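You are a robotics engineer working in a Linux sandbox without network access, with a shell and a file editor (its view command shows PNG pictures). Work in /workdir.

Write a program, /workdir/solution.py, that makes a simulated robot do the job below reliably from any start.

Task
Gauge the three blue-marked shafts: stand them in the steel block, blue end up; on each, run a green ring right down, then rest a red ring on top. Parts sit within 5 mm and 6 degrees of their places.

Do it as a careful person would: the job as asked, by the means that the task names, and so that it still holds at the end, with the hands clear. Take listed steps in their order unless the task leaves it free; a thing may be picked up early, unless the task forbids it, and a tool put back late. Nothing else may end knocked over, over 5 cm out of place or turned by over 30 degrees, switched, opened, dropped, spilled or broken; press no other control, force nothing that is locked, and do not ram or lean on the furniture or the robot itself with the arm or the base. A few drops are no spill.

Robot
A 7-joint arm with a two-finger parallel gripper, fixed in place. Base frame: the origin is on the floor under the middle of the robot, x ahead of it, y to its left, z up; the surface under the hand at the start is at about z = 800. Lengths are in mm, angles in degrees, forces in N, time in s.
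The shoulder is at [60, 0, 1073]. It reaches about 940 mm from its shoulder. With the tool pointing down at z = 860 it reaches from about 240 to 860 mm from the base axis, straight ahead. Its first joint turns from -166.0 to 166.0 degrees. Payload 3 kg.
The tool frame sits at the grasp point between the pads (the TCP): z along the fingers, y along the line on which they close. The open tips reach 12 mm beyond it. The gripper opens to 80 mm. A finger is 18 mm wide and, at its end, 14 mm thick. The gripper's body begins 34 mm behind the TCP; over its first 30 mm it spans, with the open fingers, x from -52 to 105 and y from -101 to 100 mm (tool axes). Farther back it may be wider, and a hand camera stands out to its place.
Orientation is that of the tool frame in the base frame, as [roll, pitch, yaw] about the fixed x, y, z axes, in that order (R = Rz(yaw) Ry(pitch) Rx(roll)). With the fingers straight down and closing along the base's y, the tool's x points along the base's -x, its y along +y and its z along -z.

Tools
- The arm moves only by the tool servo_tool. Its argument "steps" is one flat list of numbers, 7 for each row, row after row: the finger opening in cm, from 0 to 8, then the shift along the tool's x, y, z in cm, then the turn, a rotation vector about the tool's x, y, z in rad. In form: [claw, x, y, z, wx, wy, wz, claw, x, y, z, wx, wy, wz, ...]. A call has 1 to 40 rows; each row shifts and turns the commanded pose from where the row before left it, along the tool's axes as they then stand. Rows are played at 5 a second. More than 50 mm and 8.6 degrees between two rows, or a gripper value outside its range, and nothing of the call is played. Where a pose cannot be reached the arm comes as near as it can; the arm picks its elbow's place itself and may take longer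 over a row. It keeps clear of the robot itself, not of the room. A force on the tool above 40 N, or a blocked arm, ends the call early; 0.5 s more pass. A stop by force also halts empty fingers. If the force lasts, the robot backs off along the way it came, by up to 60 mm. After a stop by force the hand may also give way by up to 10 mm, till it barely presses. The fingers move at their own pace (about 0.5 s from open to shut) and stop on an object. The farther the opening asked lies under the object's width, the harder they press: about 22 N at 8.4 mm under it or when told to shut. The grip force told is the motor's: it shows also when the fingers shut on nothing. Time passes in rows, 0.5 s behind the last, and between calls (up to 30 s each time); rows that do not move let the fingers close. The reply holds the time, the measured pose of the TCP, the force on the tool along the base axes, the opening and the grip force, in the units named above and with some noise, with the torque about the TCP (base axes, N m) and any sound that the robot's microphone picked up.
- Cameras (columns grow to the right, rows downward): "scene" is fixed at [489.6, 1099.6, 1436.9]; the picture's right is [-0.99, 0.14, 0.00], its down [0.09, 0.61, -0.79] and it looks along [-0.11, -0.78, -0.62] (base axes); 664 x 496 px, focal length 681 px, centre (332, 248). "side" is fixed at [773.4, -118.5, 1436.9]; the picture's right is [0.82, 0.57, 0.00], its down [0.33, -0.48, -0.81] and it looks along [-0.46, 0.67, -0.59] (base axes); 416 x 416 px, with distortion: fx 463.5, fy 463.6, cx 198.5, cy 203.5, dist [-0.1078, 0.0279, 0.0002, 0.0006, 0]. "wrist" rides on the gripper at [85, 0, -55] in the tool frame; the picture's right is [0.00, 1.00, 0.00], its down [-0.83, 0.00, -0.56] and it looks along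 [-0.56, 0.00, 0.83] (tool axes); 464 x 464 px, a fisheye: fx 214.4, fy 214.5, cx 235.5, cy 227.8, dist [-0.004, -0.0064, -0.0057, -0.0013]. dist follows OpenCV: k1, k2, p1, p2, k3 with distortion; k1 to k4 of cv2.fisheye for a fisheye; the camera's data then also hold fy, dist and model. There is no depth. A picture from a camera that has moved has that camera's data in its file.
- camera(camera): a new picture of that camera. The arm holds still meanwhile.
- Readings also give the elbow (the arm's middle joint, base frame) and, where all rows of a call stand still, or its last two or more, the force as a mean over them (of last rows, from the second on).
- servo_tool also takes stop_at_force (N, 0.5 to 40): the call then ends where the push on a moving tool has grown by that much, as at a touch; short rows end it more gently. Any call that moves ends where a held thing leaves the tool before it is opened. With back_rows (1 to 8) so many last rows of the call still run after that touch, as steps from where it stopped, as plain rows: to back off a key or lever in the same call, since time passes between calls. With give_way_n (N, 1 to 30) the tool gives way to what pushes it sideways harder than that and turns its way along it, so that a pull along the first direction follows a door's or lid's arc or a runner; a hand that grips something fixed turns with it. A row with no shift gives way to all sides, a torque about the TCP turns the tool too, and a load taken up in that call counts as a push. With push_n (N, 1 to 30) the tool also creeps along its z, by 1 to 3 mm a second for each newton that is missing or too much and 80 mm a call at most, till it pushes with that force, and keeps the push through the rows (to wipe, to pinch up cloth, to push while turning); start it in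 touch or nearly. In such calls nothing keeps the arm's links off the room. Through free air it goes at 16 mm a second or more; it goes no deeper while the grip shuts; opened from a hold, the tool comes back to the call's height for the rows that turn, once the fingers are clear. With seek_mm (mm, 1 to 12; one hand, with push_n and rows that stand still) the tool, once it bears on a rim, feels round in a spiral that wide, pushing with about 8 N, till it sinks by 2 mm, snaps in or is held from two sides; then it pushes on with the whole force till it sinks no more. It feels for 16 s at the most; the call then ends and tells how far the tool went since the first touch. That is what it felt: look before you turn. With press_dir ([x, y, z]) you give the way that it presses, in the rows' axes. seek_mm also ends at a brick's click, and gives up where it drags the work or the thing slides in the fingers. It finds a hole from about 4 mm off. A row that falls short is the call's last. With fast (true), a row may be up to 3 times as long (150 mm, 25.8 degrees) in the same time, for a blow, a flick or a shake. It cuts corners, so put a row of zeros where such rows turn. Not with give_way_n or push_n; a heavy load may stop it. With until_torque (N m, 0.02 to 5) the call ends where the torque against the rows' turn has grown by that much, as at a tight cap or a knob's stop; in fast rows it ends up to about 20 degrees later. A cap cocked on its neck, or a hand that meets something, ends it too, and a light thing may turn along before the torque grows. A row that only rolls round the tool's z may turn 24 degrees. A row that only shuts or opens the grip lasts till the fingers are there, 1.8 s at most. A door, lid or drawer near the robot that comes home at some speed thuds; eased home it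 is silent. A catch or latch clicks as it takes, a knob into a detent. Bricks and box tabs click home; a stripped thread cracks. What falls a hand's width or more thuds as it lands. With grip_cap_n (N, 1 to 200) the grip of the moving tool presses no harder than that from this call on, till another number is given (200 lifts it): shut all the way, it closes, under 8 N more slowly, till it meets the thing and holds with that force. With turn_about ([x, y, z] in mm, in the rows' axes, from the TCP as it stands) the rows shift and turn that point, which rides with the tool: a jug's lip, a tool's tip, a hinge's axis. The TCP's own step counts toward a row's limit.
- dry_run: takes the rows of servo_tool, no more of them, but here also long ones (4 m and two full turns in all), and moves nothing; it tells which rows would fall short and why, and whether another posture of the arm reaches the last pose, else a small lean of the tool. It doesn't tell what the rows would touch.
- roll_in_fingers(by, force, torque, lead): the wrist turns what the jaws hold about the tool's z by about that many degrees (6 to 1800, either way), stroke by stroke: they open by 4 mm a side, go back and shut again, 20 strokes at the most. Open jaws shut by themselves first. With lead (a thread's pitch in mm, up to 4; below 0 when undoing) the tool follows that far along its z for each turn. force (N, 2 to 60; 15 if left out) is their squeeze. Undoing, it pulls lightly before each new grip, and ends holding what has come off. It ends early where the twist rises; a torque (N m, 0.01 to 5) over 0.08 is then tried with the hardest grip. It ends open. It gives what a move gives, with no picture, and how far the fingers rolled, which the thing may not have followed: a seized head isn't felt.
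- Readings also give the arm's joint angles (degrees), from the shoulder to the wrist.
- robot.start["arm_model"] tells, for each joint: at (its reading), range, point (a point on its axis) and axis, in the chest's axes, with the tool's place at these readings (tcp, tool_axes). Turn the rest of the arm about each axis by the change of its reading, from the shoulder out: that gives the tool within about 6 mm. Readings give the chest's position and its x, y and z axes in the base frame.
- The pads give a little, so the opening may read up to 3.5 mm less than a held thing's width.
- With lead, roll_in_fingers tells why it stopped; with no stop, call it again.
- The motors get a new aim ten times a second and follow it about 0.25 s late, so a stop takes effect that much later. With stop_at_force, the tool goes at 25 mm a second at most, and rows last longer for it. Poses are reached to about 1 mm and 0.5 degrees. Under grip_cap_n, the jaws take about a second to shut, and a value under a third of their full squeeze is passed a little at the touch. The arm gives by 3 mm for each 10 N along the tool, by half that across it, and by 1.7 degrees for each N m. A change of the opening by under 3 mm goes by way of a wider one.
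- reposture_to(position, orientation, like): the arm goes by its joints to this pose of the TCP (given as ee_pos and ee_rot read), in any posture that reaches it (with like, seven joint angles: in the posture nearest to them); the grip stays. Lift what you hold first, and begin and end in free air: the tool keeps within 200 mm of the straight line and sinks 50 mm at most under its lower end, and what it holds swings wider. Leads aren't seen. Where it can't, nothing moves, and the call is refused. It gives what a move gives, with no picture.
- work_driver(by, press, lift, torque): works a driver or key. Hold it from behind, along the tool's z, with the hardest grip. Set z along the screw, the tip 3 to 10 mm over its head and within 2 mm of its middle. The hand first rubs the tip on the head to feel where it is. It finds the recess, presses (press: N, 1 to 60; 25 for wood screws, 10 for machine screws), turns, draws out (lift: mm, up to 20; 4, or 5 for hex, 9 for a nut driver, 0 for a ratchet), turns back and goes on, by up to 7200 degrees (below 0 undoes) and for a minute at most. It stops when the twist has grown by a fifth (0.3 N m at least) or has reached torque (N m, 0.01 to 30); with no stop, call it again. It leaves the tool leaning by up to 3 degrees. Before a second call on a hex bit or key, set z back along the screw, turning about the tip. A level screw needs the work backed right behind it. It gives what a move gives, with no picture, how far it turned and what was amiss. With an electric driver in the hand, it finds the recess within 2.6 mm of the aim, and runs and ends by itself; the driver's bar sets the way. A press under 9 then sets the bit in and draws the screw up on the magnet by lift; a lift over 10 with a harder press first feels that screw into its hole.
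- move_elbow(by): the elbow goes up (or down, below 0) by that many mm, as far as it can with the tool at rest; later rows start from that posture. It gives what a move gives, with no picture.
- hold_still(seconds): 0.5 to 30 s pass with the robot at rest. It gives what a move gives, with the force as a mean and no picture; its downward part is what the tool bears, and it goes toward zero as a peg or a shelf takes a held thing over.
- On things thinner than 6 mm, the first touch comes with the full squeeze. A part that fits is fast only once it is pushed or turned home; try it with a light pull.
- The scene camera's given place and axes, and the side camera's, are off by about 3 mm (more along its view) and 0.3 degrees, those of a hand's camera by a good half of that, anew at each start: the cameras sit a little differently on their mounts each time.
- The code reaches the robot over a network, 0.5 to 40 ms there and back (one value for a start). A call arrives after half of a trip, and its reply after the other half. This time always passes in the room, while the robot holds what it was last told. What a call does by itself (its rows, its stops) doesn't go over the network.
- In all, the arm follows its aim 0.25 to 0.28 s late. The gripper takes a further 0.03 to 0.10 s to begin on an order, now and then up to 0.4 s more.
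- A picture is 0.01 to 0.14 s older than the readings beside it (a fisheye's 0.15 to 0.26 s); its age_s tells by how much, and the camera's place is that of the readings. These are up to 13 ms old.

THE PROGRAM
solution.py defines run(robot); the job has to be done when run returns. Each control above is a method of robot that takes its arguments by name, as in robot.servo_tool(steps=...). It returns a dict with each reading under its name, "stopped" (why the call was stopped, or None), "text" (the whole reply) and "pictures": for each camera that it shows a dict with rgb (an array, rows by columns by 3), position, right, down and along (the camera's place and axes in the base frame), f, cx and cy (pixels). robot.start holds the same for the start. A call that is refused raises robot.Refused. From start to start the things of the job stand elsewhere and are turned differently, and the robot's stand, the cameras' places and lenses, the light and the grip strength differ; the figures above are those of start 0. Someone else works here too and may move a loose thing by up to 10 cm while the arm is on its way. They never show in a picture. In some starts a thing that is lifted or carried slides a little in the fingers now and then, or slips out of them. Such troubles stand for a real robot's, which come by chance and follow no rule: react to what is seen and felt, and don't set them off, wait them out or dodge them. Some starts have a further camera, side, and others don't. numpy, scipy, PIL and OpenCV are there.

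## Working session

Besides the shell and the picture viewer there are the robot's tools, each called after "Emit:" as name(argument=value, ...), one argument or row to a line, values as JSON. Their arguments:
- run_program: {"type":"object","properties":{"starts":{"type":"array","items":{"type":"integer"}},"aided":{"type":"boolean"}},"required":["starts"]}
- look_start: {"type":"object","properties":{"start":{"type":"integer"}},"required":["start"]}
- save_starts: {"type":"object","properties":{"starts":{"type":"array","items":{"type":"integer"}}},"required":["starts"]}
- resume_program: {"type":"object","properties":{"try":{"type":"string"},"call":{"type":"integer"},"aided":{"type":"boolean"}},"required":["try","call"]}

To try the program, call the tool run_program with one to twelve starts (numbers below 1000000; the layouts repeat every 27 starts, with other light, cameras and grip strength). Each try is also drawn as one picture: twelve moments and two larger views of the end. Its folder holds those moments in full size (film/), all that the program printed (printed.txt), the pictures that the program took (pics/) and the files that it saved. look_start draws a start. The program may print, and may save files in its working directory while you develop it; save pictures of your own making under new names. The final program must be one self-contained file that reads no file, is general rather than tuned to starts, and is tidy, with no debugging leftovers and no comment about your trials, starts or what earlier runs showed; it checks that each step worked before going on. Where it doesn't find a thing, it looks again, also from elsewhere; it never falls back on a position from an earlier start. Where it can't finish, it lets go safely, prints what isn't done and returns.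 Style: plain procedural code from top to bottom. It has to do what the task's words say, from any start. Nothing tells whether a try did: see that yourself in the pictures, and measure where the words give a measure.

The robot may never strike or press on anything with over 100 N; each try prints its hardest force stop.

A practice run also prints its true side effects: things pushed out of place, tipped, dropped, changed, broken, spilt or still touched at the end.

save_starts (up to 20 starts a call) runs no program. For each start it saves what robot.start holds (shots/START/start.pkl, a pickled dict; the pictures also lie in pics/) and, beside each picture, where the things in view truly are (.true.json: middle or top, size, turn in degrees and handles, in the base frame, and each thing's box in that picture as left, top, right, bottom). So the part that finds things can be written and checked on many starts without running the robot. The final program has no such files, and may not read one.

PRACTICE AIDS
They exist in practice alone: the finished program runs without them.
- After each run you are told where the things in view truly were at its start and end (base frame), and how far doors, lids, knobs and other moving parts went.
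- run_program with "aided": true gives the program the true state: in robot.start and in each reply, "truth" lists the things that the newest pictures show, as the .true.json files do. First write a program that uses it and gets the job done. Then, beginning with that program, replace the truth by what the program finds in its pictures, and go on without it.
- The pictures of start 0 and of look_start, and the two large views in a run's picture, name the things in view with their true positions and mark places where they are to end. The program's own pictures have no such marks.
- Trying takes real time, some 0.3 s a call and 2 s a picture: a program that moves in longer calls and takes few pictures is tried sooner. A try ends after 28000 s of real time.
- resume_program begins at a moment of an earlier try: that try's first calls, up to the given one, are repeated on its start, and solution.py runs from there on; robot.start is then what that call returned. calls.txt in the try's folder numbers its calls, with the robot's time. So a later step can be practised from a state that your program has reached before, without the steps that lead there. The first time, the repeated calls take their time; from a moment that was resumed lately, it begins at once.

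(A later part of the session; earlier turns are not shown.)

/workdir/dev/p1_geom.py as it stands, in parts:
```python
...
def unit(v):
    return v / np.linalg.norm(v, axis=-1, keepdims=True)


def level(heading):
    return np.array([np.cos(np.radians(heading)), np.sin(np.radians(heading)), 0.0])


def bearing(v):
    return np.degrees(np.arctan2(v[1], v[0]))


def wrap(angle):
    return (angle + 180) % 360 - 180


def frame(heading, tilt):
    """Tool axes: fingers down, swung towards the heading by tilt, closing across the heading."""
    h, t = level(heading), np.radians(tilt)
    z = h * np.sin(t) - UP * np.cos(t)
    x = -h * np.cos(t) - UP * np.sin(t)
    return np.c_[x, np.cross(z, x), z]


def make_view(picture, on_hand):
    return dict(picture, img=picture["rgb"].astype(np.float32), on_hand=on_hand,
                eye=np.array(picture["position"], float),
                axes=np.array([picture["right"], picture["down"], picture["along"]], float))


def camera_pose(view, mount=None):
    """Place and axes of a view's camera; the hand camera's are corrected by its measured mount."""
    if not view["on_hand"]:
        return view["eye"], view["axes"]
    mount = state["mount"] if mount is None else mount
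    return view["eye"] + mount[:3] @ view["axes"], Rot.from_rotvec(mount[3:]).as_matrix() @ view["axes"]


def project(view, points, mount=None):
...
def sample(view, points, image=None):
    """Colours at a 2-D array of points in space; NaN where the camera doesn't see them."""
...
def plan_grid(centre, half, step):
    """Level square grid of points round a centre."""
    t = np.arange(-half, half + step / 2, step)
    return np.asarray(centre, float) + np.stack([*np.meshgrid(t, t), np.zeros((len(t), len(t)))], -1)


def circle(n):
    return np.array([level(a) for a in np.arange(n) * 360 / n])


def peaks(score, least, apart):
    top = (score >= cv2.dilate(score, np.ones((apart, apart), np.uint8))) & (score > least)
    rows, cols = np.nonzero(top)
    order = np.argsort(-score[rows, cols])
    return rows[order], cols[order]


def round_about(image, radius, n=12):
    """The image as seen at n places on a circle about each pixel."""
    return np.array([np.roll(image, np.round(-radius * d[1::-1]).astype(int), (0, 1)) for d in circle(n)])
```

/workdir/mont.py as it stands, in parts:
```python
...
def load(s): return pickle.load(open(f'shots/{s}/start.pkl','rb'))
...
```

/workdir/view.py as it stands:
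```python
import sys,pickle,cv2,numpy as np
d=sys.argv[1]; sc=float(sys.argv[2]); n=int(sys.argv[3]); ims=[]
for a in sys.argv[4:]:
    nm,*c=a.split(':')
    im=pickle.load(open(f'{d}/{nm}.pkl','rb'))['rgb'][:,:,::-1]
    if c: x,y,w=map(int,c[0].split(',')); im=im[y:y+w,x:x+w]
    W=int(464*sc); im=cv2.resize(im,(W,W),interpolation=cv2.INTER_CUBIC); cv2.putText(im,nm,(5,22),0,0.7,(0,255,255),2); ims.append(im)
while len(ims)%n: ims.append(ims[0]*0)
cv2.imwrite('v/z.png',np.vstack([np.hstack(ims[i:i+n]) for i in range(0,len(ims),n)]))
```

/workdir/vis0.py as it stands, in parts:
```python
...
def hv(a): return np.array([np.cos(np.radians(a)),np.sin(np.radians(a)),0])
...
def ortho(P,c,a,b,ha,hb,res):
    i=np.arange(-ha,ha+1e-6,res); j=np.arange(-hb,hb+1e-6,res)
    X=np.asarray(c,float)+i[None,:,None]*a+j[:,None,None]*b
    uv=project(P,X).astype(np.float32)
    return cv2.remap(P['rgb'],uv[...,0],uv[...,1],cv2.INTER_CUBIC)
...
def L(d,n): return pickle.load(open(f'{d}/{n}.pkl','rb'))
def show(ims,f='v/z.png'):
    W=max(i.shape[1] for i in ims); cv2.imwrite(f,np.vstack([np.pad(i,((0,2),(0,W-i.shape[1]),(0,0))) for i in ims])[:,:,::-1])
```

Emit:
resume_program(
  try="runs/010_start2",
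  call=37,
  aided=true,
)

```text
start 2: the program ran to its end; ended at 188 s after 105 calls; force stops 0; side effects: green ring is still touched; sample shaft is still touched; picture: runs/011_start2/film.png
truly, at the start (base frame, mm): blue-marked shaft middle [376.0, 444.0, 821.0], turned -41.0 degrees; blue-marked shaft middle [404.0, 473.0, 821.0], turned -41.0 degrees; blue-marked shaft middle [431.0, 502.0, 821.0], turned -41.0 degrees; green ring gauge middle [325.0, 682.0, 805.0], turned -108.0 degrees; green ring gauge middle [297.0, 593.0, 805.0], turned -133.0 degrees; green ring gauge middle [398.0, 633.0, 805.0], turned -65.0 degrees; red ring gauge middle [611.0, 335.0, 805.0], turned -84.0 degrees; red ring gauge middle [645.0, 384.0, 805.0], turned 115.0 degrees; red ring gauge middle [639.0, 263.0, 805.0], turned -123.0 degrees; long shaft rest middle [404.0, 473.0, 811.0], turned -41.0 degrees; gauge block middle [515.0, 543.0, 819.0], turned -45.0 degrees
truly, at the end (base frame, mm): blue-marked shaft middle [375.0, 443.0, 821.0], turned -41.0 degrees; blue-marked shaft middle [402.0, 472.0, 821.0], turned -41.0 degrees; blue-marked shaft middle [518.0, 545.0, 933.0], turned -149.0 degrees; green ring gauge middle [325.0, 682.0, 805.0], turned -108.0 degrees; green ring gauge middle [518.0, 545.0, 952.0], turned -120.0 degrees; green ring gauge middle [398.0, 633.0, 805.0], turned -65.0 degrees; red ring gauge middle [611.0, 335.0, 805.0], turned -84.0 degrees; red ring gauge middle [645.0, 384.0, 805.0], turned 115.0 degrees; red ring gauge middle [639.0, 263.0, 805.0], turned -123.0 degrees; gauge block middle [515.0, 543.0, 819.0], turned -45.0 degrees; long shaft rest middle [403.0, 472.0, 811.0], turned -41.0 degrees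; reject crate middle [572.0, 729.0, 837.0], turned -45.0 degrees; idle roller middle [765.0, 468.0, 850.0], turned to 0.0 degrees (shut 0.0, open 360.0); power key of the roller stand middle [744.0, 447.0, 821.0], slid to -0.0 (shut 0.0, open 2.0); driven roller middle [784.0, 487.0, 850.0], turned to 0.0 degrees (shut 0.0, open 360.0); notched comb middle [284.0, 741.0, 811.0], turned -45.0 degrees
truly, parts that move: power key of the roller stand slides from 0 (shut) to 2 (open) mm: -0 at the start, -0 to -0 on the way, -0 at the end; right bench drawer slides from 0 (shut) to 340 (open) mm: 0 at the start, 0 to 0 on the way, 0 at the end; idle roller turns from 0 (shut) to 360 (open) degrees: 0 at the start, 0 to 0 on the way, 0 at the end; driven roller turns from 0 (shut) to 360 (open) degrees: 0 at the start, 0 to 0 on the way, 0 at the end
 0, 'foot_top_z': [800.0, 810.0]}, {'name': 'red ring gauge', 'centre': [645.0, 384.0, 805.0], 'size': [32.0, 32.0, 10.0], 'yaw': 115.0, 'tilt': 0, 'foot_top_z': [800.0, 810.0]}, {'name': 'red ring gauge', 'centre': [639.0, 263.0, 805.0], 'size': [32.0, 32.0, 10.0], 'yaw': -123.0, 'tilt': 0, 'foot_top_z': [800.0, 810.0]}, {'name': 'gauge block', 'centre': [515.0, 543.0, 819.0], 'size': [176.0, 64.0, 38.0], 'yaw': -45.0, 'tilt': 0, 'foot_top_z': [800.0, 838.0]}, {'name': 'long shaft rest', 'centre': [403.0, 472.0, 811.0], 'size': [164.0, 116.0, 23.0], 'yaw': -41.0, 'tilt': 0, 'foot_top_z': [800.0, 823.0]}, {'name': 'reject crate', 'centre': [572.0, 729.0, 837.0], 'size': [300.0, 190.0, 75.0], 'yaw': -45.0, 'tilt': 0, 'foot_top_z': [800.0, 875.0]}, {'name': 'idle roller', 'centre': [765.0, 468.0, 850.0], 'moves': 'turns', 'axis': [0.71, -0.71, 0.0], 'pivot': [765.0, 468.0, 850.0], 'now': 0.0, 'shut_open': [0.0, 360.0]}, {'name':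 'power key of the roller stand', 'centre': [744.0, 447.0, 821.0], 'handles': [[744.0, 447.0, 822.0]], 'moves': 'slides', 'axis': [0.0, 0.0, -1.0], 'now': -0.0, 'shut_open': [0.0, 2.0]}, {'name': 'driven roller', 'centre': [784.0, 487.0, 850.0], 'moves': 'turns', 'axis': [0.71, -0.71, 0.0], 'pivot': [784.0, 487.0, 850.0], 'now': 0.0, 'shut_open': [0.0, 360.0]}, {'name': 'notched comb', 'centre': [284.0, 741.0, 811.0], 'size': [11.0, 123.0, 22.0], 'yaw': -45.0, 'tilt': 0, 'foot_top_z': [800.0, 822.0]}], 'pictures': {}}
run t 179.8 [510.9 538.  961.8] [-179.9   52.5 -134.8] F [-0.2  0.1 -0.5] T [-0.01, 0.02, 0.01] gap 30.8 2.2 [51, 29, 4, 120, 23, -23, -17]  []
swing51 t 181.2 [510.3 538.6 962.4] [-180.    50.8 -134.8] F [ 0.1  0.1 -0.6] T [-0.01, 0.05, 0.01] gap 30.8 3.0 [53, 28, 2, 120, 25, -20, -18]  []
swing49 t 182.6 [510.7 538.8 962.9] [-180.    48.7 -134.7] F [-0.1 -0.1 -0.4] T [-0.03, 0.04, 0.01] gap 30.8 2.4 [55, 27, 0, 119, 26, -17, -19]  []
swing47 t 183.9 [510.7 537.8 962.8] [-179.9   47.1 -134.6] F [ 0.4  0.8 -0.7] T [0.05, -0.02, -0.02] gap 30.8 2.7 [57, 27, -2, 119, 27, -14, -19]  []
swing45 t 185.4 [511.2 537.3 962.9] [-179.7   45.  -134.5] F [ 0.1 -0.  -0.2] T [0.01, -0.02, 0.02] gap 30.8 2.4 [60, 26, -6, 118, 29, -10, -20]  []
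swing43 t 186.8 [511.2 537.7 962. ] [-179.7   43.1 -134.4] F [-1.5 -0.1 -0.3] T [0.16, -0.14, 0.01] gap 30.7 2.2 [64, 26, -9, 118, 29, -7, -19]  []
swing41 t 188.2 [510.4 537.7 962.7] [-179.6   41.1 -134.4] F [-2.6 -1.6 -2.7] T [0.21, -0.25, 0.01] gap 30.7 2.5 [67, 26, -13, 117, 29, -4, -18]  []
```

```bash
cd /workdir && cut -c1-700 runs/011_start2/printed.txt | head -40; python3 view.py runs/011_start2 1.5 2 c47 c43
```

```text
(0, 0) ring bottom 1033.5 xy -0.36 -0.58 F [0.7, 0.6, -0.6] False
(0.5, 0) ring bottom 1033.2 xy 0.54 0.42 F [-0.4, 0.0, -1.4] False
(0, -0.5) ring bottom 1034.0 xy -0.86 -0.48 F [0.5, -0.3, -1.1] False
(1, 0) ring bottom 1046.7 xy 1.34 0.82 F [-0.8, 0.1, 0.6] True
   harder: bottom 1045.9 xy 1.55 0.05 F [-0.6, -0.1, -0.4] True
(0, 1) ring bottom 1034.1 xy -0.45 1.35 F [-0.1, -0.4, -0.3] False
(-1.5, 0) ring bottom 1046.6 xy -2.45 -0.45 F [-0.8, 0.6, -0.1] True
   harder: bottom 1046.5 xy -1.55 0.85 F [0.8, -0.9, 1.1] True
(0, -1.5) ring bottom 1033.8 xy -1.34 -1.04 F [0.3, 0.6, -1.2] False
(2, 0) ring bottom 1046.4 xy 2.45 -0.15 F [-0.4, 0.4, -0.1] True
   harder: bottom 1046.2 xy 2.05 0.55 F [0.5, -0.8, -0.1] True
(-2.5, 0) ring bottom 1053.5 xy -2.15 -0.35 F [-0.1, 0.2, -0.3] True
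(3, 0) ring bottom 1058.1 xy 2.95 1.35 F [-0.6, 0.4, -0.2] True
(0, 0) ring bottom 1033.5 xy -0.45 -0.45 F [-0.1, -0.2, -0.3] False
light t 170.7 [ 513.9  542.4 1046.1] [ 180.     0.1 -135.3] F [-0.  -0.1 -0.6] T [0.03, 0.02, 0.02] gap 31.2 4.5 [74, 34, -32, 79, 18, 72, -4]  []
swing53 t 175.4 [ 509.2  537.8 1042.6] [-179.9   52.5 -134.8] F [-0.5 -0.2  0.1] T [-0.04, -0.02, -0.01] gap 30.8 2.7 [64, 19, -10, 121, 25, -13, -16]  []
{'stopped': None, 'text': 'would fall short: row 5, 6, 7 (row 5: joint 6 at its end (1 is at the shoulder); short by 36.0 mm and 0.0 degrees; another posture of the arm reaches the last pose)', 'would fall short': 'row 5, 6, 7 (row 5: joint 6 at its end (1 is at the shoulder); short by 36.0 mm and 0.0 degrees; another posture of the arm reaches the last pose)', 'truth': [{'name': 'blue-marked shaft', 'centre': [375.0, 443.0, 821.0], 'size': [250.0, 10.0, 10.0], 'yaw': -41.0, 'tilt': 15, 'foot_top_z': [815.0, 827.0]}, {'name': 'blue-marked shaft', 'centre': [402.0, 472.0, 821.0], 'size': [250.0, 10.0, 10.0], 'yaw': -41.0, 'tilt': 10, 'foot_top_z': [815.0, 827.0]}, {'name': 'blue-marked shaft'
run t 179.8 [510.9 538.  961.8] [-179.9   52.5 -134.8] F [-0.2  0.1 -0.5] T [-0.01, 0.02, 0.01] gap 30.8 2.2 [51, 29, 4, 120, 23, -23, -17]  []
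swing51 t 181.2 [510.3 538.6 962.4] [-180.    50.8 -134.8] F [ 0.1  0.1 -0.6] T [-0.01, 0.05, 0.01] gap 30.8 3.0 [53, 28, 2, 120, 25, -20, -18]  []
swing49 t 182.6 [510.7 538.8 962.9] [-180.    48.7 -134.7] F [-0.1 -0.1 -0.4] T [-0.03, 0.04, 0.01] gap 30.8 2.4 [55, 27, 0, 119, 26, -17, -19]  []
swing47 t 183.9 [510.7 537.8 962.8] [-179.9   47.1 -134.6] F [ 0.4  0.8 -0.7] T [0.05, -0.02, -0.02] gap 30.8 2.7 [57, 27, -2, 119, 27, -14, -19]  []
swing45 t 185.4 [511.2 537.3 962.9] [-179.7   45.  -134.5] F [ 0.1 -0.  -0.2] T [0.01, -0.02, 0.02] gap 30.8 2.4 [60, 26, -6, 118, 29, -10, -20]  []
swing43 t 186.8 [511.2 537.7 962. ] [-179.7   43.1 -134.4] F [-1.5 -0.1 -0.3] T [0.16, -0.14, 0.01] gap 30.7 2.2 [64, 26, -9, 118, 29, -7, -19]  []
swing41 t 188.2 [510.4 537.7 962.7] [-179.6   41.1 -134.4] F [-2.6 -1.6 -2.7] T [0.21, -0.25, 0.01] gap 30.7 2.5 [67, 26, -13, 117, 29, -4, -18]  []
```

```bash
cd /workdir && python3 - <<'EOF'
from vis0 import *
ims=[]
for n in ['a1','a2','a3','a4','a5','a6']:
    P=L('runs/004_start2',n); print(n,P['position'],P['along'])
    row=[ortho(P,np.array([514.6,543,838])+hv(135)*k*56,hv(135),hv(45),10,10,0.1) for k in(-1,0,1)]
    ims.append(np.hstack(row))
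for n in ['b0','f950']:
    P=L('runs/010_start2',n)
    ims.append(np.hstack([ortho(P,np.array([514.6,543,838])+hv(135)*k*56,hv(135),hv(45),10,10,0.1) for k in(-1,0,1)]))
show([np.hstack(ims[i:i+2]) for i in range(0,8,2)])
EOF
```

```text
a1 [453.  486.9 941.7] [ 0.4   0.39 -0.83]
a2 [573.5 480.1 941.9] [-0.4   0.39 -0.83]
a3 [291.8 509.2 904. ] [ 0.38  0.42 -0.82]
a4 [455.6 366.1 906.5] [ 0.37  0.42 -0.83]
a5 [239.7 525.8 879.3] [ 0.37  0.43 -0.83]
a6 [467.7 475.4 969.7] [-0.06  0.05 -1.  ]
```

View /workdir/v/z.png

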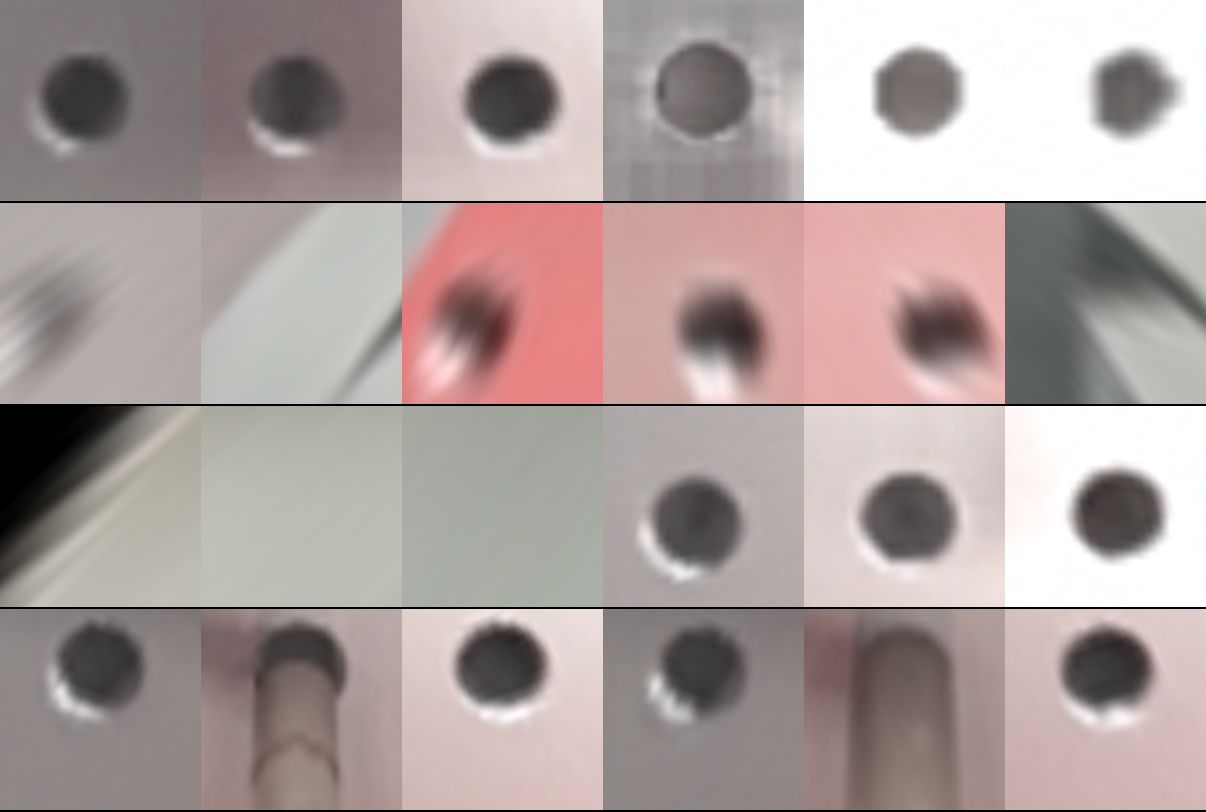

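```bash
cd /workdir && cat > dev/lay.py <<'EOF'
import pickle,json,glob,numpy as np
B={0:(515,543),1:(515,614),2:(515,543),3:(479,578),4:(479,508),5:(621,437),6:(585,472),7:(479,437),8:(585,472),9:(515,614),10:(621,508),11:(550,366),12:(515,614),13:(479,578),14:(585,543),15:(585,402),16:(621,508),17:(698,-80),18:(515,543),19:(479,508),20:(621,508),21:(444,543),22:(515,614),23:(515,472),24:(585,614),25:(550,508),26:(444,472)}
for s in range(27):
    th={}
    for ss in (s,s+27):
      for f in glob.glob(f'shots/{ss}/pics/*.true.json'):
        for t in json.load(open(f))['things']: th[(t['name'],tuple(t['centre']))]=t
      if ss==s: th0=dict(th)
    a=np.radians(0 if s==17 else 45); u=np.array([np.cos(a),np.sin(a)]); v=np.array([-u[1],u[0]]); b=np.array(B[s])
    def rel(n): return [(int((t['centre'][:2]-b)@u),int((t['centre'][:2]-b)@v)) for k,t in th0.items() if k[0]==n]
    yaw=[int(t['yaw']-np.degrees(a)+90) for k,t in th0.items() if k[0]=='blue-marked shaft']
    print(s,'blk',int(b@u),int(b@v),'sh',sorted(rel('blue-marked shaft'))[::-1],yaw[:1],'G',rel('green ring gauge'),'R',rel('red ring gauge'), len(th)-len(th0))
EOF
python3 dev/lay.py
```

```text
0 blk 748 19 sh [(-74, -19), (-113, -17), (-153, -16)] [1] G [(-51, 207), (-121, 205), (-202, 215)] R [(-57, -149), (-72, 101), (36, -183)] 2
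1 blk 798 70 sh [(-88, -2), (-128, 0), (-168, 2)] [0] G [(-12, 137), (-124, -179), (-164, 290)] R [(-100, -311), (-50, -194), (19, -158)] 5
2 blk 748 19 sh [(-88, 30), (-127, 28), (-168, 28)] [4] G [(-36, 232), (-118, 189), (-19, 146)] R [(-79, -214), (-20, -204), (-110, -285)] 9
3 blk 747 70 sh [(-97, -2), (-137, -4), (-177, -4)] [5] G [(-26, 150), (-80, 173), (-65, 236)] R [(-2, -146), (28, -239), (-94, -263)] 0
4 blk 697 20 sh [(-88, -2), (-127, 0), (-168, 1)] [0] G [(-82, 219), (-154, 181), (29, 190)] R [(-208, 168), (-154, -182), (-7, -181)] 0
5 blk 748 -130 sh [(-96, 21), (-137, 24), (-177, 26)] [0] G [(-84, 190), (-50, -200), (13, 207)] R [(-123, -167), (-116, -267), (12, -160)] 0
6 blk 747 -79 sh [(-86, -2), (-127, 0), (-167, 2)] [0] G [(-113, 258), (-178, 169), (34, 167)] R [(28, -178), (-50, -222), (-159, -220)] 0
7 blk 647 -29 sh [(-108, -86), (-147, -84), (-188, -82)] [0] G [(-95, 85), (-82, 168), (-123, 241)] R [(-110, -319), (-15, -149), (43, -149)] 1
8 blk 747 -79 sh [(-102, -28), (-142, -26), (-182, -24)] [-1] G [(-56, 182), (9, 156), (-51, 125)] R [(-100, -295), (-110, -190), (51, -156)] 6
9 blk 798 70 sh [(-75, -6), (-115, -8), (-156, -10)] [5] G [(-178, 170), (-58, 161), (3, 204)] R [(-77, -176), (27, -143), (-42, -285)] 3
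10 blk 798 -79 sh [(-89, 1), (-129, -2), (-168, -4)] [7] G [(14, 253), (-13, 174), (-16, 124)] R [(-116, -239), (-21, -209), (-19, -301)] 2
11 blk 647 -130 sh [(-103, -15), (-142, -15), (-183, -16)] [3] G [(-112, 183), (-44, 243), (25, 172)] R [(-37, -214), (-6, -304), (-152, -231)] 1
12 blk 798 70 sh [(-106, 43), (-145, 46), (-185, 48)] [-1] G [(35, 161), (-79, 209), (6, 253)] R [(-160, -259), (18, -131), (-154, -127)] 0
13 blk 747 70 sh [(-98, -4), (-139, 0), (-178, 2)] [-2] G [(-81, 218), (-145, 220), (-6, 147)] R [(-22, -294), (-147, 122), (-13, -170)] 0
14 blk 797 -29 sh [(-87, -2), (-127, 0), (-167, 2)] [0] G [(-12, -140), (-33, 207), (42, 166)] R [(-22, -212), (-120, -261), (-89, -166)] 0
15 blk 697 -129 sh [(-94, -45), (-133, -44), (-173, -42)] [0] G [(-176, 222), (-14, 131), (14, 227)] R [(-42, -230), (-15, -142), (9, -250)] 0
16 blk 798 -79 sh [(-88, -2), (-128, 0), (-168, 2)] [0] G [(-28, 245), (-86, 179), (-154, 260)] R [(-171, -214), (28, -255), (-25, -214)] 0
17 blk 698 -80 sh [(-100, 24), (-140, 23), (-180, 22)] [4] G [(-6, 173), (-82, 209), (-22, 262)] R [(16, -149), (-41, -190), (-109, -230)] 0
18 blk 748 19 sh [(-114, 55), (-154, 56), (-194, 58)] [0] G [(7, 212), (19, 134), (-178, 231)] R [(-111, -108), (-164, -209), (22, -220)] 0
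19 blk 697 20 sh [(-77, -3), (-117, -5), (-156, -8)] [7] G [(-137, 193), (-171, 255), (-38, 224)] R [(-63, -229), (19, -228), (-142, -187)] 0
20 blk 798 -79 sh [(-87, 26), (-127, 23), (-168, 18)] [9] G [(29, 156), (-140, 208), (0, 262)] R [(-5, -274), (-33, -164), (-158, -244)] 0
21 blk 697 70 sh [(-82, -17), (-123, -14), (-162, -11)] [-2] G [(-62, -199), (-125, 162), (-88, 232)] R [(-11, -137), (-70, -280), (-154, -182)] 0
22 blk 798 70 sh [(-82, 46), (-120, 53), (-160, 60)] [-7] G [(-178, 248), (-82, 240), (23, 249)] R [(-112, -123), (-22, -154), (-159, -191)] 0
23 blk 697 -30 sh [(-88, 4), (-128, 4), (-168, 3)] [4] G [(-121, 197), (-103, 118), (-7, 204)] R [(-20, -166), (-81, -259), (-13, -226)] 0
24 blk 847 20 sh [(-93, -41), (-133, -37), (-173, -35)] [-1] G [(-75, 154), (-131, 219), (-180, 149)] R [(-53, -304), (21, -167), (-171, -154)] 0
25 blk 748 -29 sh [(-76, 73), (-115, 80), (-155, 87)] [-7] G [(-7, 130), (13, 236), (-42, 253)] R [(-130, 207), (33, -193), (13, -129)] 0
26 blk 647 19 sh [(-90, -9), (-129, 0), (-167, 10)] [-12] G [(-78, 185), (-190, 267), (12, 221)] R [(-127, -220), (33, 156), (-18, -142)] 0
```

```bash
cd /workdir && cat > dev/head.py <<'EOF'
"""Stands three shafts in the gauge block, runs a green ring down each and rests a red ring on top.

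A pose is [x, y, z, heading, tilt]: the fingers close level, across the heading, and point
down and, by the tilt, towards the heading. Lengths are in mm, angles in degrees.
"""
import cv2
import numpy as np
from scipy.optimize import least_squares
from scipy.spatial.transform import Rotation as Rot

UP = np.array([0.0, 0.0, 1.0])
SHOULDER = np.array([60.0, 0.0, 1073.0])
BENCH = 800.0
BLOCK_TOP = BENCH + 38
HOLE_PITCH, HOLE_DEPTH = 56.0, 30.0
SHAFT_HALF = 125.0
BAND = 95.5                      # from a shaft's middle to the middle of its blue mark
SHAFT_TOP = BLOCK_TOP - HOLE_DEPTH + 2 * SHAFT_HALF
SAFE_Z = SHAFT_TOP + 37          # the hand passes over standing shafts at this height

state = {"mount": np.zeros(6)}


class GiveUp(Exception):
    pass


EOF
cat > dev/p2_motion.py <<'EOF'

# ---------------------------------------------------------------- moving

def note(reply):
    state.update(p=np.array(reply["ee_pos"], float), gap=reply["finger_gap"],
                 R=Rot.from_euler("xyz", reply["ee_rot"], degrees=True).as_matrix(),
                 force=np.array(reply.get("mean force", reply["wrist_force"]), float))
    return reply


def make_pose(p, heading, tilt):
    """A pose, with the turn of the heading that the last joint can take at that place."""
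    middle = bearing(p) + 45
    return np.array([*p, middle + wrap(heading - middle), tilt], float)


def pose():
    h, z = np.cross(state["R"][:, 1], UP), state["R"][:, 2]
    return make_pose(state["p"], bearing(h), np.degrees(np.arctan2(z @ h, -z[2])))


def in_room(point):
    """Where a point that rides with the tool is now."""
    return state["p"] + state["R"] @ point


def in_hand(point):
    return state["R"].T @ (point - state["p"])


def play(places, axes, **options):
    """Takes the tool through places and axes, a row each; tells whether it got to the end."""
    p, R = state["p"], state["R"]
    rows = []
    for q, Q in zip(places, axes):
        rows.append([state["opening"] / 10, *(R.T @ (q - p) / 10), *Rot.from_matrix(R.T @ Q).as_rotvec()])
        p, R = q, Q
    for first in range(0, len(rows), 40):
        reply = note(state["robot"].servo_tool(steps=np.ravel(rows[first:first + 40]).tolist(), **options))
        if reply["stopped"] or any("out of reach" in key for key in reply):
            return False
    return True


def between(poses, pace=35):
    """Rows along straight lines through the poses."""
    rows = []
    for a, b in zip(poses, poses[1:]):
        count = int(max(np.linalg.norm((b - a)[:3]) / pace, np.linalg.norm((b - a)[3:]) / 6.5)) + 1
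        rows += list(np.linspace(a, b, count + 1)[1:])
    return rows


def follow(rows, **options):
    rows = list(rows) + [rows[-1]] * 2
    return play([row[:3] for row in rows], [frame(*row[3:]) for row in rows], **options)


def shift(*legs, pace=20, **options):
    """Straight moves, one after the other, with no turn."""
    places = [state["p"]]
    for leg in legs:
        places += list(np.linspace(places[-1], places[-1] + leg, int(np.linalg.norm(leg) / pace) + 2)[1:])
    return play(places[1:], [state["R"]] * len(places), **options)


def set_fingers(opening, **options):
    state["opening"] = opening
    shift(STILL, STILL, STILL, STILL, **options)


def settle(target, point=np.zeros(3), within=0.4):
    """Brings a point that rides with the tool to the target; the detour frees the joints."""
    for gain in (1, 0.7, 0.7, 0.7, 0.7):
        miss = target - in_room(point)
        if np.linalg.norm(miss[:2]) < within and abs(miss[2]) < 1:
            break
        shift(gain * miss + 1.5 * UP, -1.5 * UP, STILL)


def arm_at(q):
    """Wrist, forearm direction, wrist axis, wrist bend and reach used at a pose, with the elbow up."""
    z = frame(*q[3:])[:, 2]
    wrist = knuckle = q[:3] - 207 * z
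    for _ in range(5):
        span = wrist - SHOULDER
        out, reach = unit(span * [1, 1, 0]), np.linalg.norm(span)
        pitch = np.arcsin(span[2] / reach) - np.arccos(min(1, (47520 + reach ** 2) / (786 * reach))) - 0.21
        fore, left = out * np.cos(pitch) + UP * np.sin(pitch), np.cross(UP, out)
        sense = np.sign(np.cross(fore, z) @ left)
        axis = unit(sense * np.cross(fore, z) + 0.05 * left)
        wrist = (wrist + knuckle - 88 * unit(np.cross(z, axis))) / 2
    return wrist, fore, axis, sense * np.degrees(np.arccos(fore @ z)), reach


def within_reach(q):
    """The pose, drawn in towards the shoulder if it lies too far out."""
    q = q.copy()
    for _ in range(3):
        q[:2] -= max(0, arm_at(q)[4] - MAX_REACH) * unit(q[:2] - SHOULDER[:2])
    return q


def at_height(q, z):
    return np.array([q[0], q[1], z, q[3], q[4]])


def obstacles():
    """Points, with radii, on the block and on the shafts that stand in it."""
    points = [[0, 0, 0, 0]]
    if "holes" in state:
        along, across = state["along"], np.cross(state["along"], UP)
        points += [[*(state["holes"][1] + a * along + b * across), 0]
                   for a in np.linspace(-88, 88, 13) for b in np.linspace(-32, 32, 5)]
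    for foot in state["standing"]:
        points += [[*foot[:2], z, 6] for z in np.arange(SHAFT_TOP - 4, BLOCK_TOP, -10)]
        points += [[*foot[:2], SHAFT_TOP - 8, 17], [*foot[:2], BLOCK_TOP, 14]]
    return np.array(points, float)


def hand_boxes(opening):
    """Boxes round the hand, as lowest and highest corner in the tool's axes."""
    inner, outer = opening / 2, opening / 2 + 15
    return np.array([[[-10, inner, -34], [10, outer, 12]], [[-10, -outer, -34], [10, -inner, 12]],
                     [[-12, inner, -34], [12, outer + 12, -12]], [[-12, -outer - 12, -34], [12, -inner, -12]],
                     [[-24, -102, -70], [24, 102, -34]], [[-33, -102, -105], [33, 102, -70]],
                     [[-53, -22, -82], [-24, 22, -46]], [[24, -26, -100], [114, 26, -49]],
                     [[-50, -50, -260], [50, 50, -105]]])


def clearance(q, points, opening):
    """The least room between hand or forearm and these obstacles."""
    local = (points[:, :3] - q[:3]) @ frame(*q[3:])
    boxes = hand_boxes(opening)
    beyond = np.maximum(boxes[:, None, 0] - local, local - boxes[:, None, 1])
    hand = np.linalg.norm(np.maximum(beyond, 0), axis=-1) + np.minimum(beyond.max(-1), 0)
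    wrist, fore, axis = arm_at(q)[:3]
    balls = wrist + np.array([[0, 0], [0, 80], [-70, 80], [-140, 60], [-210, 20], [-290, 0]]) @ [fore, axis]
    arm = np.linalg.norm(balls[:, None] - points[:, :3], axis=-1) - 75
    return (np.vstack([hand, arm]) - points[:, 3]).min()


def travel(goal):
    """Goes to a pose in free air: straight if there is room, else over the top of the shafts."""
    start, points = pose(), obstacles()
    rows = between([start, goal], 15)
    if min(clearance(q, points, state["opening"]) for q in rows) > 25 and abs(goal[3] - start[3]) < 130:
        corners = [start, goal]
    else:
        corners = [start, at_height(start, max(start[2], SAFE_Z)), at_height(goal, max(goal[2], SAFE_Z)), goal]
    rows = [within_reach(q) for q in between(corners, 30)]
    for _ in range(2):
        if follow(rows):
            return
        rows = between([pose(), at_height(pose(), SAFE_Z), at_height(goal, SAFE_Z), goal], 30)
        rows = [within_reach(q) for q in rows]
    raise GiveUp("the arm cannot get to where it has to work")


def look(camera="wrist"):
    return make_view(state["robot"].camera(camera=camera)["pictures"][camera], camera == "wrist")


def aim_at(target, heading, tilt, dip, distance):
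    """The pose in which the hand camera sees the target at this distance, dip degrees below level."""
    eye = target - distance * (level(heading) * np.cos(np.radians(dip)) - UP * np.sin(np.radians(dip)))
    return make_pose(eye - frame(heading, tilt) @ CAMERA, heading, tilt)

EOF
python3 - <<'EOF'
s=open('/workdir/dev/head.py').read()
s=s.replace('''SHOULDER = np.array([60.0, 0.0, 1073.0])
''','''STILL = np.zeros(3)
SHOULDER = np.array([60.0, 0.0, 1073.0])
MAX_REACH = 700.0                # from the shoulder to the wrist
CAMERA = np.array([85.0, 0.0, -55.0])
''')
open('/workdir/dev/head.py','w').write(s)
EOF
cat > dev/p3_block.py <<'EOF'

# ---------------------------------------------------------------- finding the block

def ray(view, point):
    return unit(point - camera_pose(view)[0])


def fit_dark_disc(view, centre, radius):
    """Middle of a dark round opening in a level face, as this view has it; None if there is none."""
    spokes, radii = circle(32), np.arange(radius - 2.5, radius + 2.5, 0.1)
    for _ in range(4):
        grey = sample(view, centre + spokes[:, None] * radii[:, None]).mean(-1)
        if np.isnan(grey).any():
            return None
        rise = np.gradient(cv2.GaussianBlur(np.log(grey.clip(0) + 40), (0, 0), 2, sigmaY=0.5), axis=1)
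        rim = radii[rise.argmax(1)]
        fit = least_squares(lambda x: spokes[:, :2] @ x[:2] + x[2] - rim, [0, 0, radius], loss="cauchy", f_scale=0.3)
        centre = centre + [*fit.x[:2], 0]
    return centre if np.mean(abs(fit.fun) < 0.5) > 0.7 and abs(fit.x[2] - radius) < 1.2 else None


def find_hole_rows(view, centre, half, step=1.5):
    """Rows of three holes in a smooth top, as (score, holes), the best first."""
    grid = plan_grid([centre[0], centre[1], BLOCK_TOP], half, step)
    core = cv2.GaussianBlur(sample(view, grid).mean(-1), (0, 0), 2 / step)
    around = round_about(core, 11 / step)
    dark = np.nan_to_num((2 * around.min(0) - around.mean(0) - core) / (around.mean(0) + 10))
    rows, cols = (index[:150] for index in peaks(dark, 0.08, int(12 / step)))
    spots, depth = grid[rows, cols], dark[rows, cols]
    found = []
    for i, j in np.argwhere(np.triu(abs(np.linalg.norm(spots[:, None] - spots, axis=-1) - 2 * HOLE_PITCH) < 9)):
        off = np.linalg.norm(spots - (spots[i] + spots[j]) / 2, axis=1)
        k = off.argmin()
        if off[k] < 3:
            along = unit(spots[j] - spots[i])
            lanes = np.array([-20, -13, 13, 20])[:, None, None] * np.cross(UP, along)
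            top = sample(view, spots[k] + lanes + np.arange(-76, 77, 2)[:, None] * along).mean(-1)
            rough = np.nanmean(abs(top[:, 3:] - top[:, :-3])) / np.nanmean(top)
            found.append((depth[[i, j, k]].min() / (1 + (rough / 0.04) ** 2), spots[[i, k, j]]))
    return sorted(found, key=lambda row: -row[0])


def set_block(holes):
    """Keeps the holes from the robot's right to its left, and the heading square to their row."""
    if np.cross(holes[1], holes[2] - holes[0])[2] < 0:
        holes = holes[::-1]
    along = unit((holes[2] - holes[0]) * [1, 1, 0])
    state.update(holes=holes, along=along, normal=bearing(along) - 90)


def measure_block():
    """Looks at the holes from several sides, and fits their places and the hand camera's mount."""
    seen = []
    for turn, tilt, dip, distance in [(0, 10, 70, 170), (70, -25, 85, 150), (60, 50, 42, 150),
                                      (0, 25, 55, 130), (-60, 0, 70, 130)]:
        travel(aim_at(state["holes"][1], state["normal"] + turn, tilt, dip, distance))
        view = look()
        rows = find_hole_rows(view, state["holes"][1], 100, 0.75)
        for spot in rows[0][1] if rows else state["holes"]:
            middle = fit_dark_disc(view, spot, 4.5)
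            if middle is not None:
                index = np.linalg.norm(state["holes"] - middle, axis=1).argmin()
                seen.append((view, index, project(view, middle)[0]))
    if len(seen) < 8:
        return False

    def holes_of(x):
        return x[:3] + np.outer([-1, 0, 1], level(x[3])) * HOLE_PITCH

    def misses(x):
        pixels = [(project(view, holes_of(x)[index], x[4:])[0] - pixel) / 0.3 for view, index, pixel in seen]
        return np.r_[np.ravel(pixels), x[4:7] / 2.0, x[7:] / 0.003, (x[2] - BLOCK_TOP) / 0.5]

    fit = least_squares(misses, np.r_[state["holes"][1], bearing(state["along"]), state["mount"]],
                        loss="soft_l1", x_scale="jac")
    if np.median(abs(fit.fun)) > 2.5:
        return False
    state["mount"] = fit.x[4:]
    set_block(holes_of(fit.x))
    return True


def find_block():
    """Tries the best rows of holes in the first pictures, then sweeps the bench with the hand camera."""
    views = [make_view(picture, name == "wrist") for name, picture in state["robot"].start["pictures"].items()]
    for azimuth in (45, 10, 80, -25, None):
        rows = sorted((row for view in views for row in find_hole_rows(view, [350, 100], 800)), key=lambda row: -row[0])
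        for score, holes in rows[:3]:
            if score > 0.1 and 350 < np.linalg.norm(holes[1][:2]) < 1000:
                set_block(holes)
                if measure_block():
                    return
        if azimuth is not None:
            travel(make_pose(560 * level(azimuth) + SAFE_Z * UP, azimuth, 0))
            views = [look(), look("scene")]
    raise GiveUp("the steel block was not found")

EOF
cat > dev/hooks.py <<'EOF'


# ---- development hooks (not part of the final program)
import pickle, sys, traceback
np.set_printoptions(suppress=True, precision=2, linewidth=220)
DEV = {"n": 0, "truth": {}}
def look(camera="wrist"):
    r = state["robot"].camera(camera=camera); P = r["pictures"][camera]
    if r.get("truth") is not None: DEV["last"] = r["truth"]
    who = sys._getframe(1).f_code.co_name
    D = dict(P, p=state["p"], R=state["R"], truth=r.get("truth"), mount=state["mount"], who=who, gap=state["gap"], on_hand=camera == "wrist", holes=state.get("holes"), standing=list(state["standing"]))
    pickle.dump(D, open("v%03d.pkl" % DEV["n"], "wb")); print("[pic %d %s %s]" % (DEV["n"], camera, who)); DEV["n"] += 1
    return make_view(P, camera == "wrist")
_note = note
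KNOWN = {'time_s','ee_pos','ee_rot','wrist_force','torque','finger_gap','finger_force','joint angles','stopped','text','pictures','elbow','chest position','chest axes','truth','arm_model',"joints allow a turn about the tool's z of",'mean force'}
def note(r):
    _note(r); DEV["c"] = DEV.get("c", -1) + 1
    f = sys._getframe(1); names = []
    while f and len(names) < 5: names.append(f.f_code.co_name); f = f.f_back
    print("  t%.0f" % r["time_s"], "<".join(n for n in names if n not in ("play", "run", "<module>"))[:44], pose().round(1), "F", state["force"], "gap", r["finger_gap"], [int(a) for a in r["joint angles"]], (r["stopped"] or "")[:60], [(k, str(r[k])[:90]) for k in r if k not in KNOWN and not k.startswith("stopped")] or "")
    return r
def truth(name): return [t for t in DEV.get("last", []) if t["name"].startswith(name)]
EOF
cat > dev/collect.py <<'EOF'
def run(robot):
    state.update(robot=robot, opening=80, standing=[], mount=np.zeros(6)); note(robot.start)
    find_block()
    print('RESULT holes', state['holes'][1], state['normal'], 'mount', state['mount'][:3], np.degrees(state['mount'][3:]), truth('gauge block'))
    n = state['normal']; b = state['holes'][1]
    travel(make_pose(b - 110 * level(n) + 170 * UP, n, 0)); look(); look('scene')
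    sh = truth('blue-marked'); rings = truth('green ring') + truth('red ring')
    t = max(sh, key=lambda t: np.array(t['centre']) @ level(n)); c = np.array(t['centre']); h = t['yaw'] + 180
    for side in (-50, 50):
        travel(make_pose(c + 40 * level(h) + side * level(h + 90) + 110 * UP, h, -20)); look()
    travel(make_pose(c + 30 * UP, h, -34)); look(); shift(100 * UP)
    for t in (rings[0], rings[2], rings[3], rings[5]):
        c = np.array(t['centre']); h = bearing(c)
        travel(make_pose(c + 130 * UP, h, 18)); look()
        travel(make_pose(c + 90 * UP + 50 * level(h + 90), h, 18)); look()
        shift(40 * UP)
EOF
cat dev/head.py dev/p1_geom.py dev/p2_motion.py dev/p3_block.py dev/hooks.py dev/collect.py > solution.py; python3 -c "
exec(open('solution.py').read())
print(arm_at(make_pose([273.9,453.8,1131.8],0,0)))
print(arm_at(make_pose([510.4,537.4,878.3],45,52.5)))
print(arm_at(make_pose([514.7,542.5,1046],45,0)))
"
```

```text
(array([ 237.55,  376.69, 1338.8 ]), array([ 0.4 ,  0.85, -0.35]), array([-0.9 ,  0.43,  0.  ]), np.float64(69.22287923674676), np.float64(496.3522399639853))
(array([351.78, 390.75, 937.02]), array([ 0.23,  0.31, -0.92]), array([-0.67,  0.74,  0.08]), np.float64(-30.301320420922394), np.float64(507.3624590135677))
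(array([ 459.94,  477.16, 1253.  ]), array([ 0.61,  0.72, -0.32]), array([-0.77,  0.64,  0.  ]), np.float64(71.07267211097636), np.float64(650.7446174016472))
```

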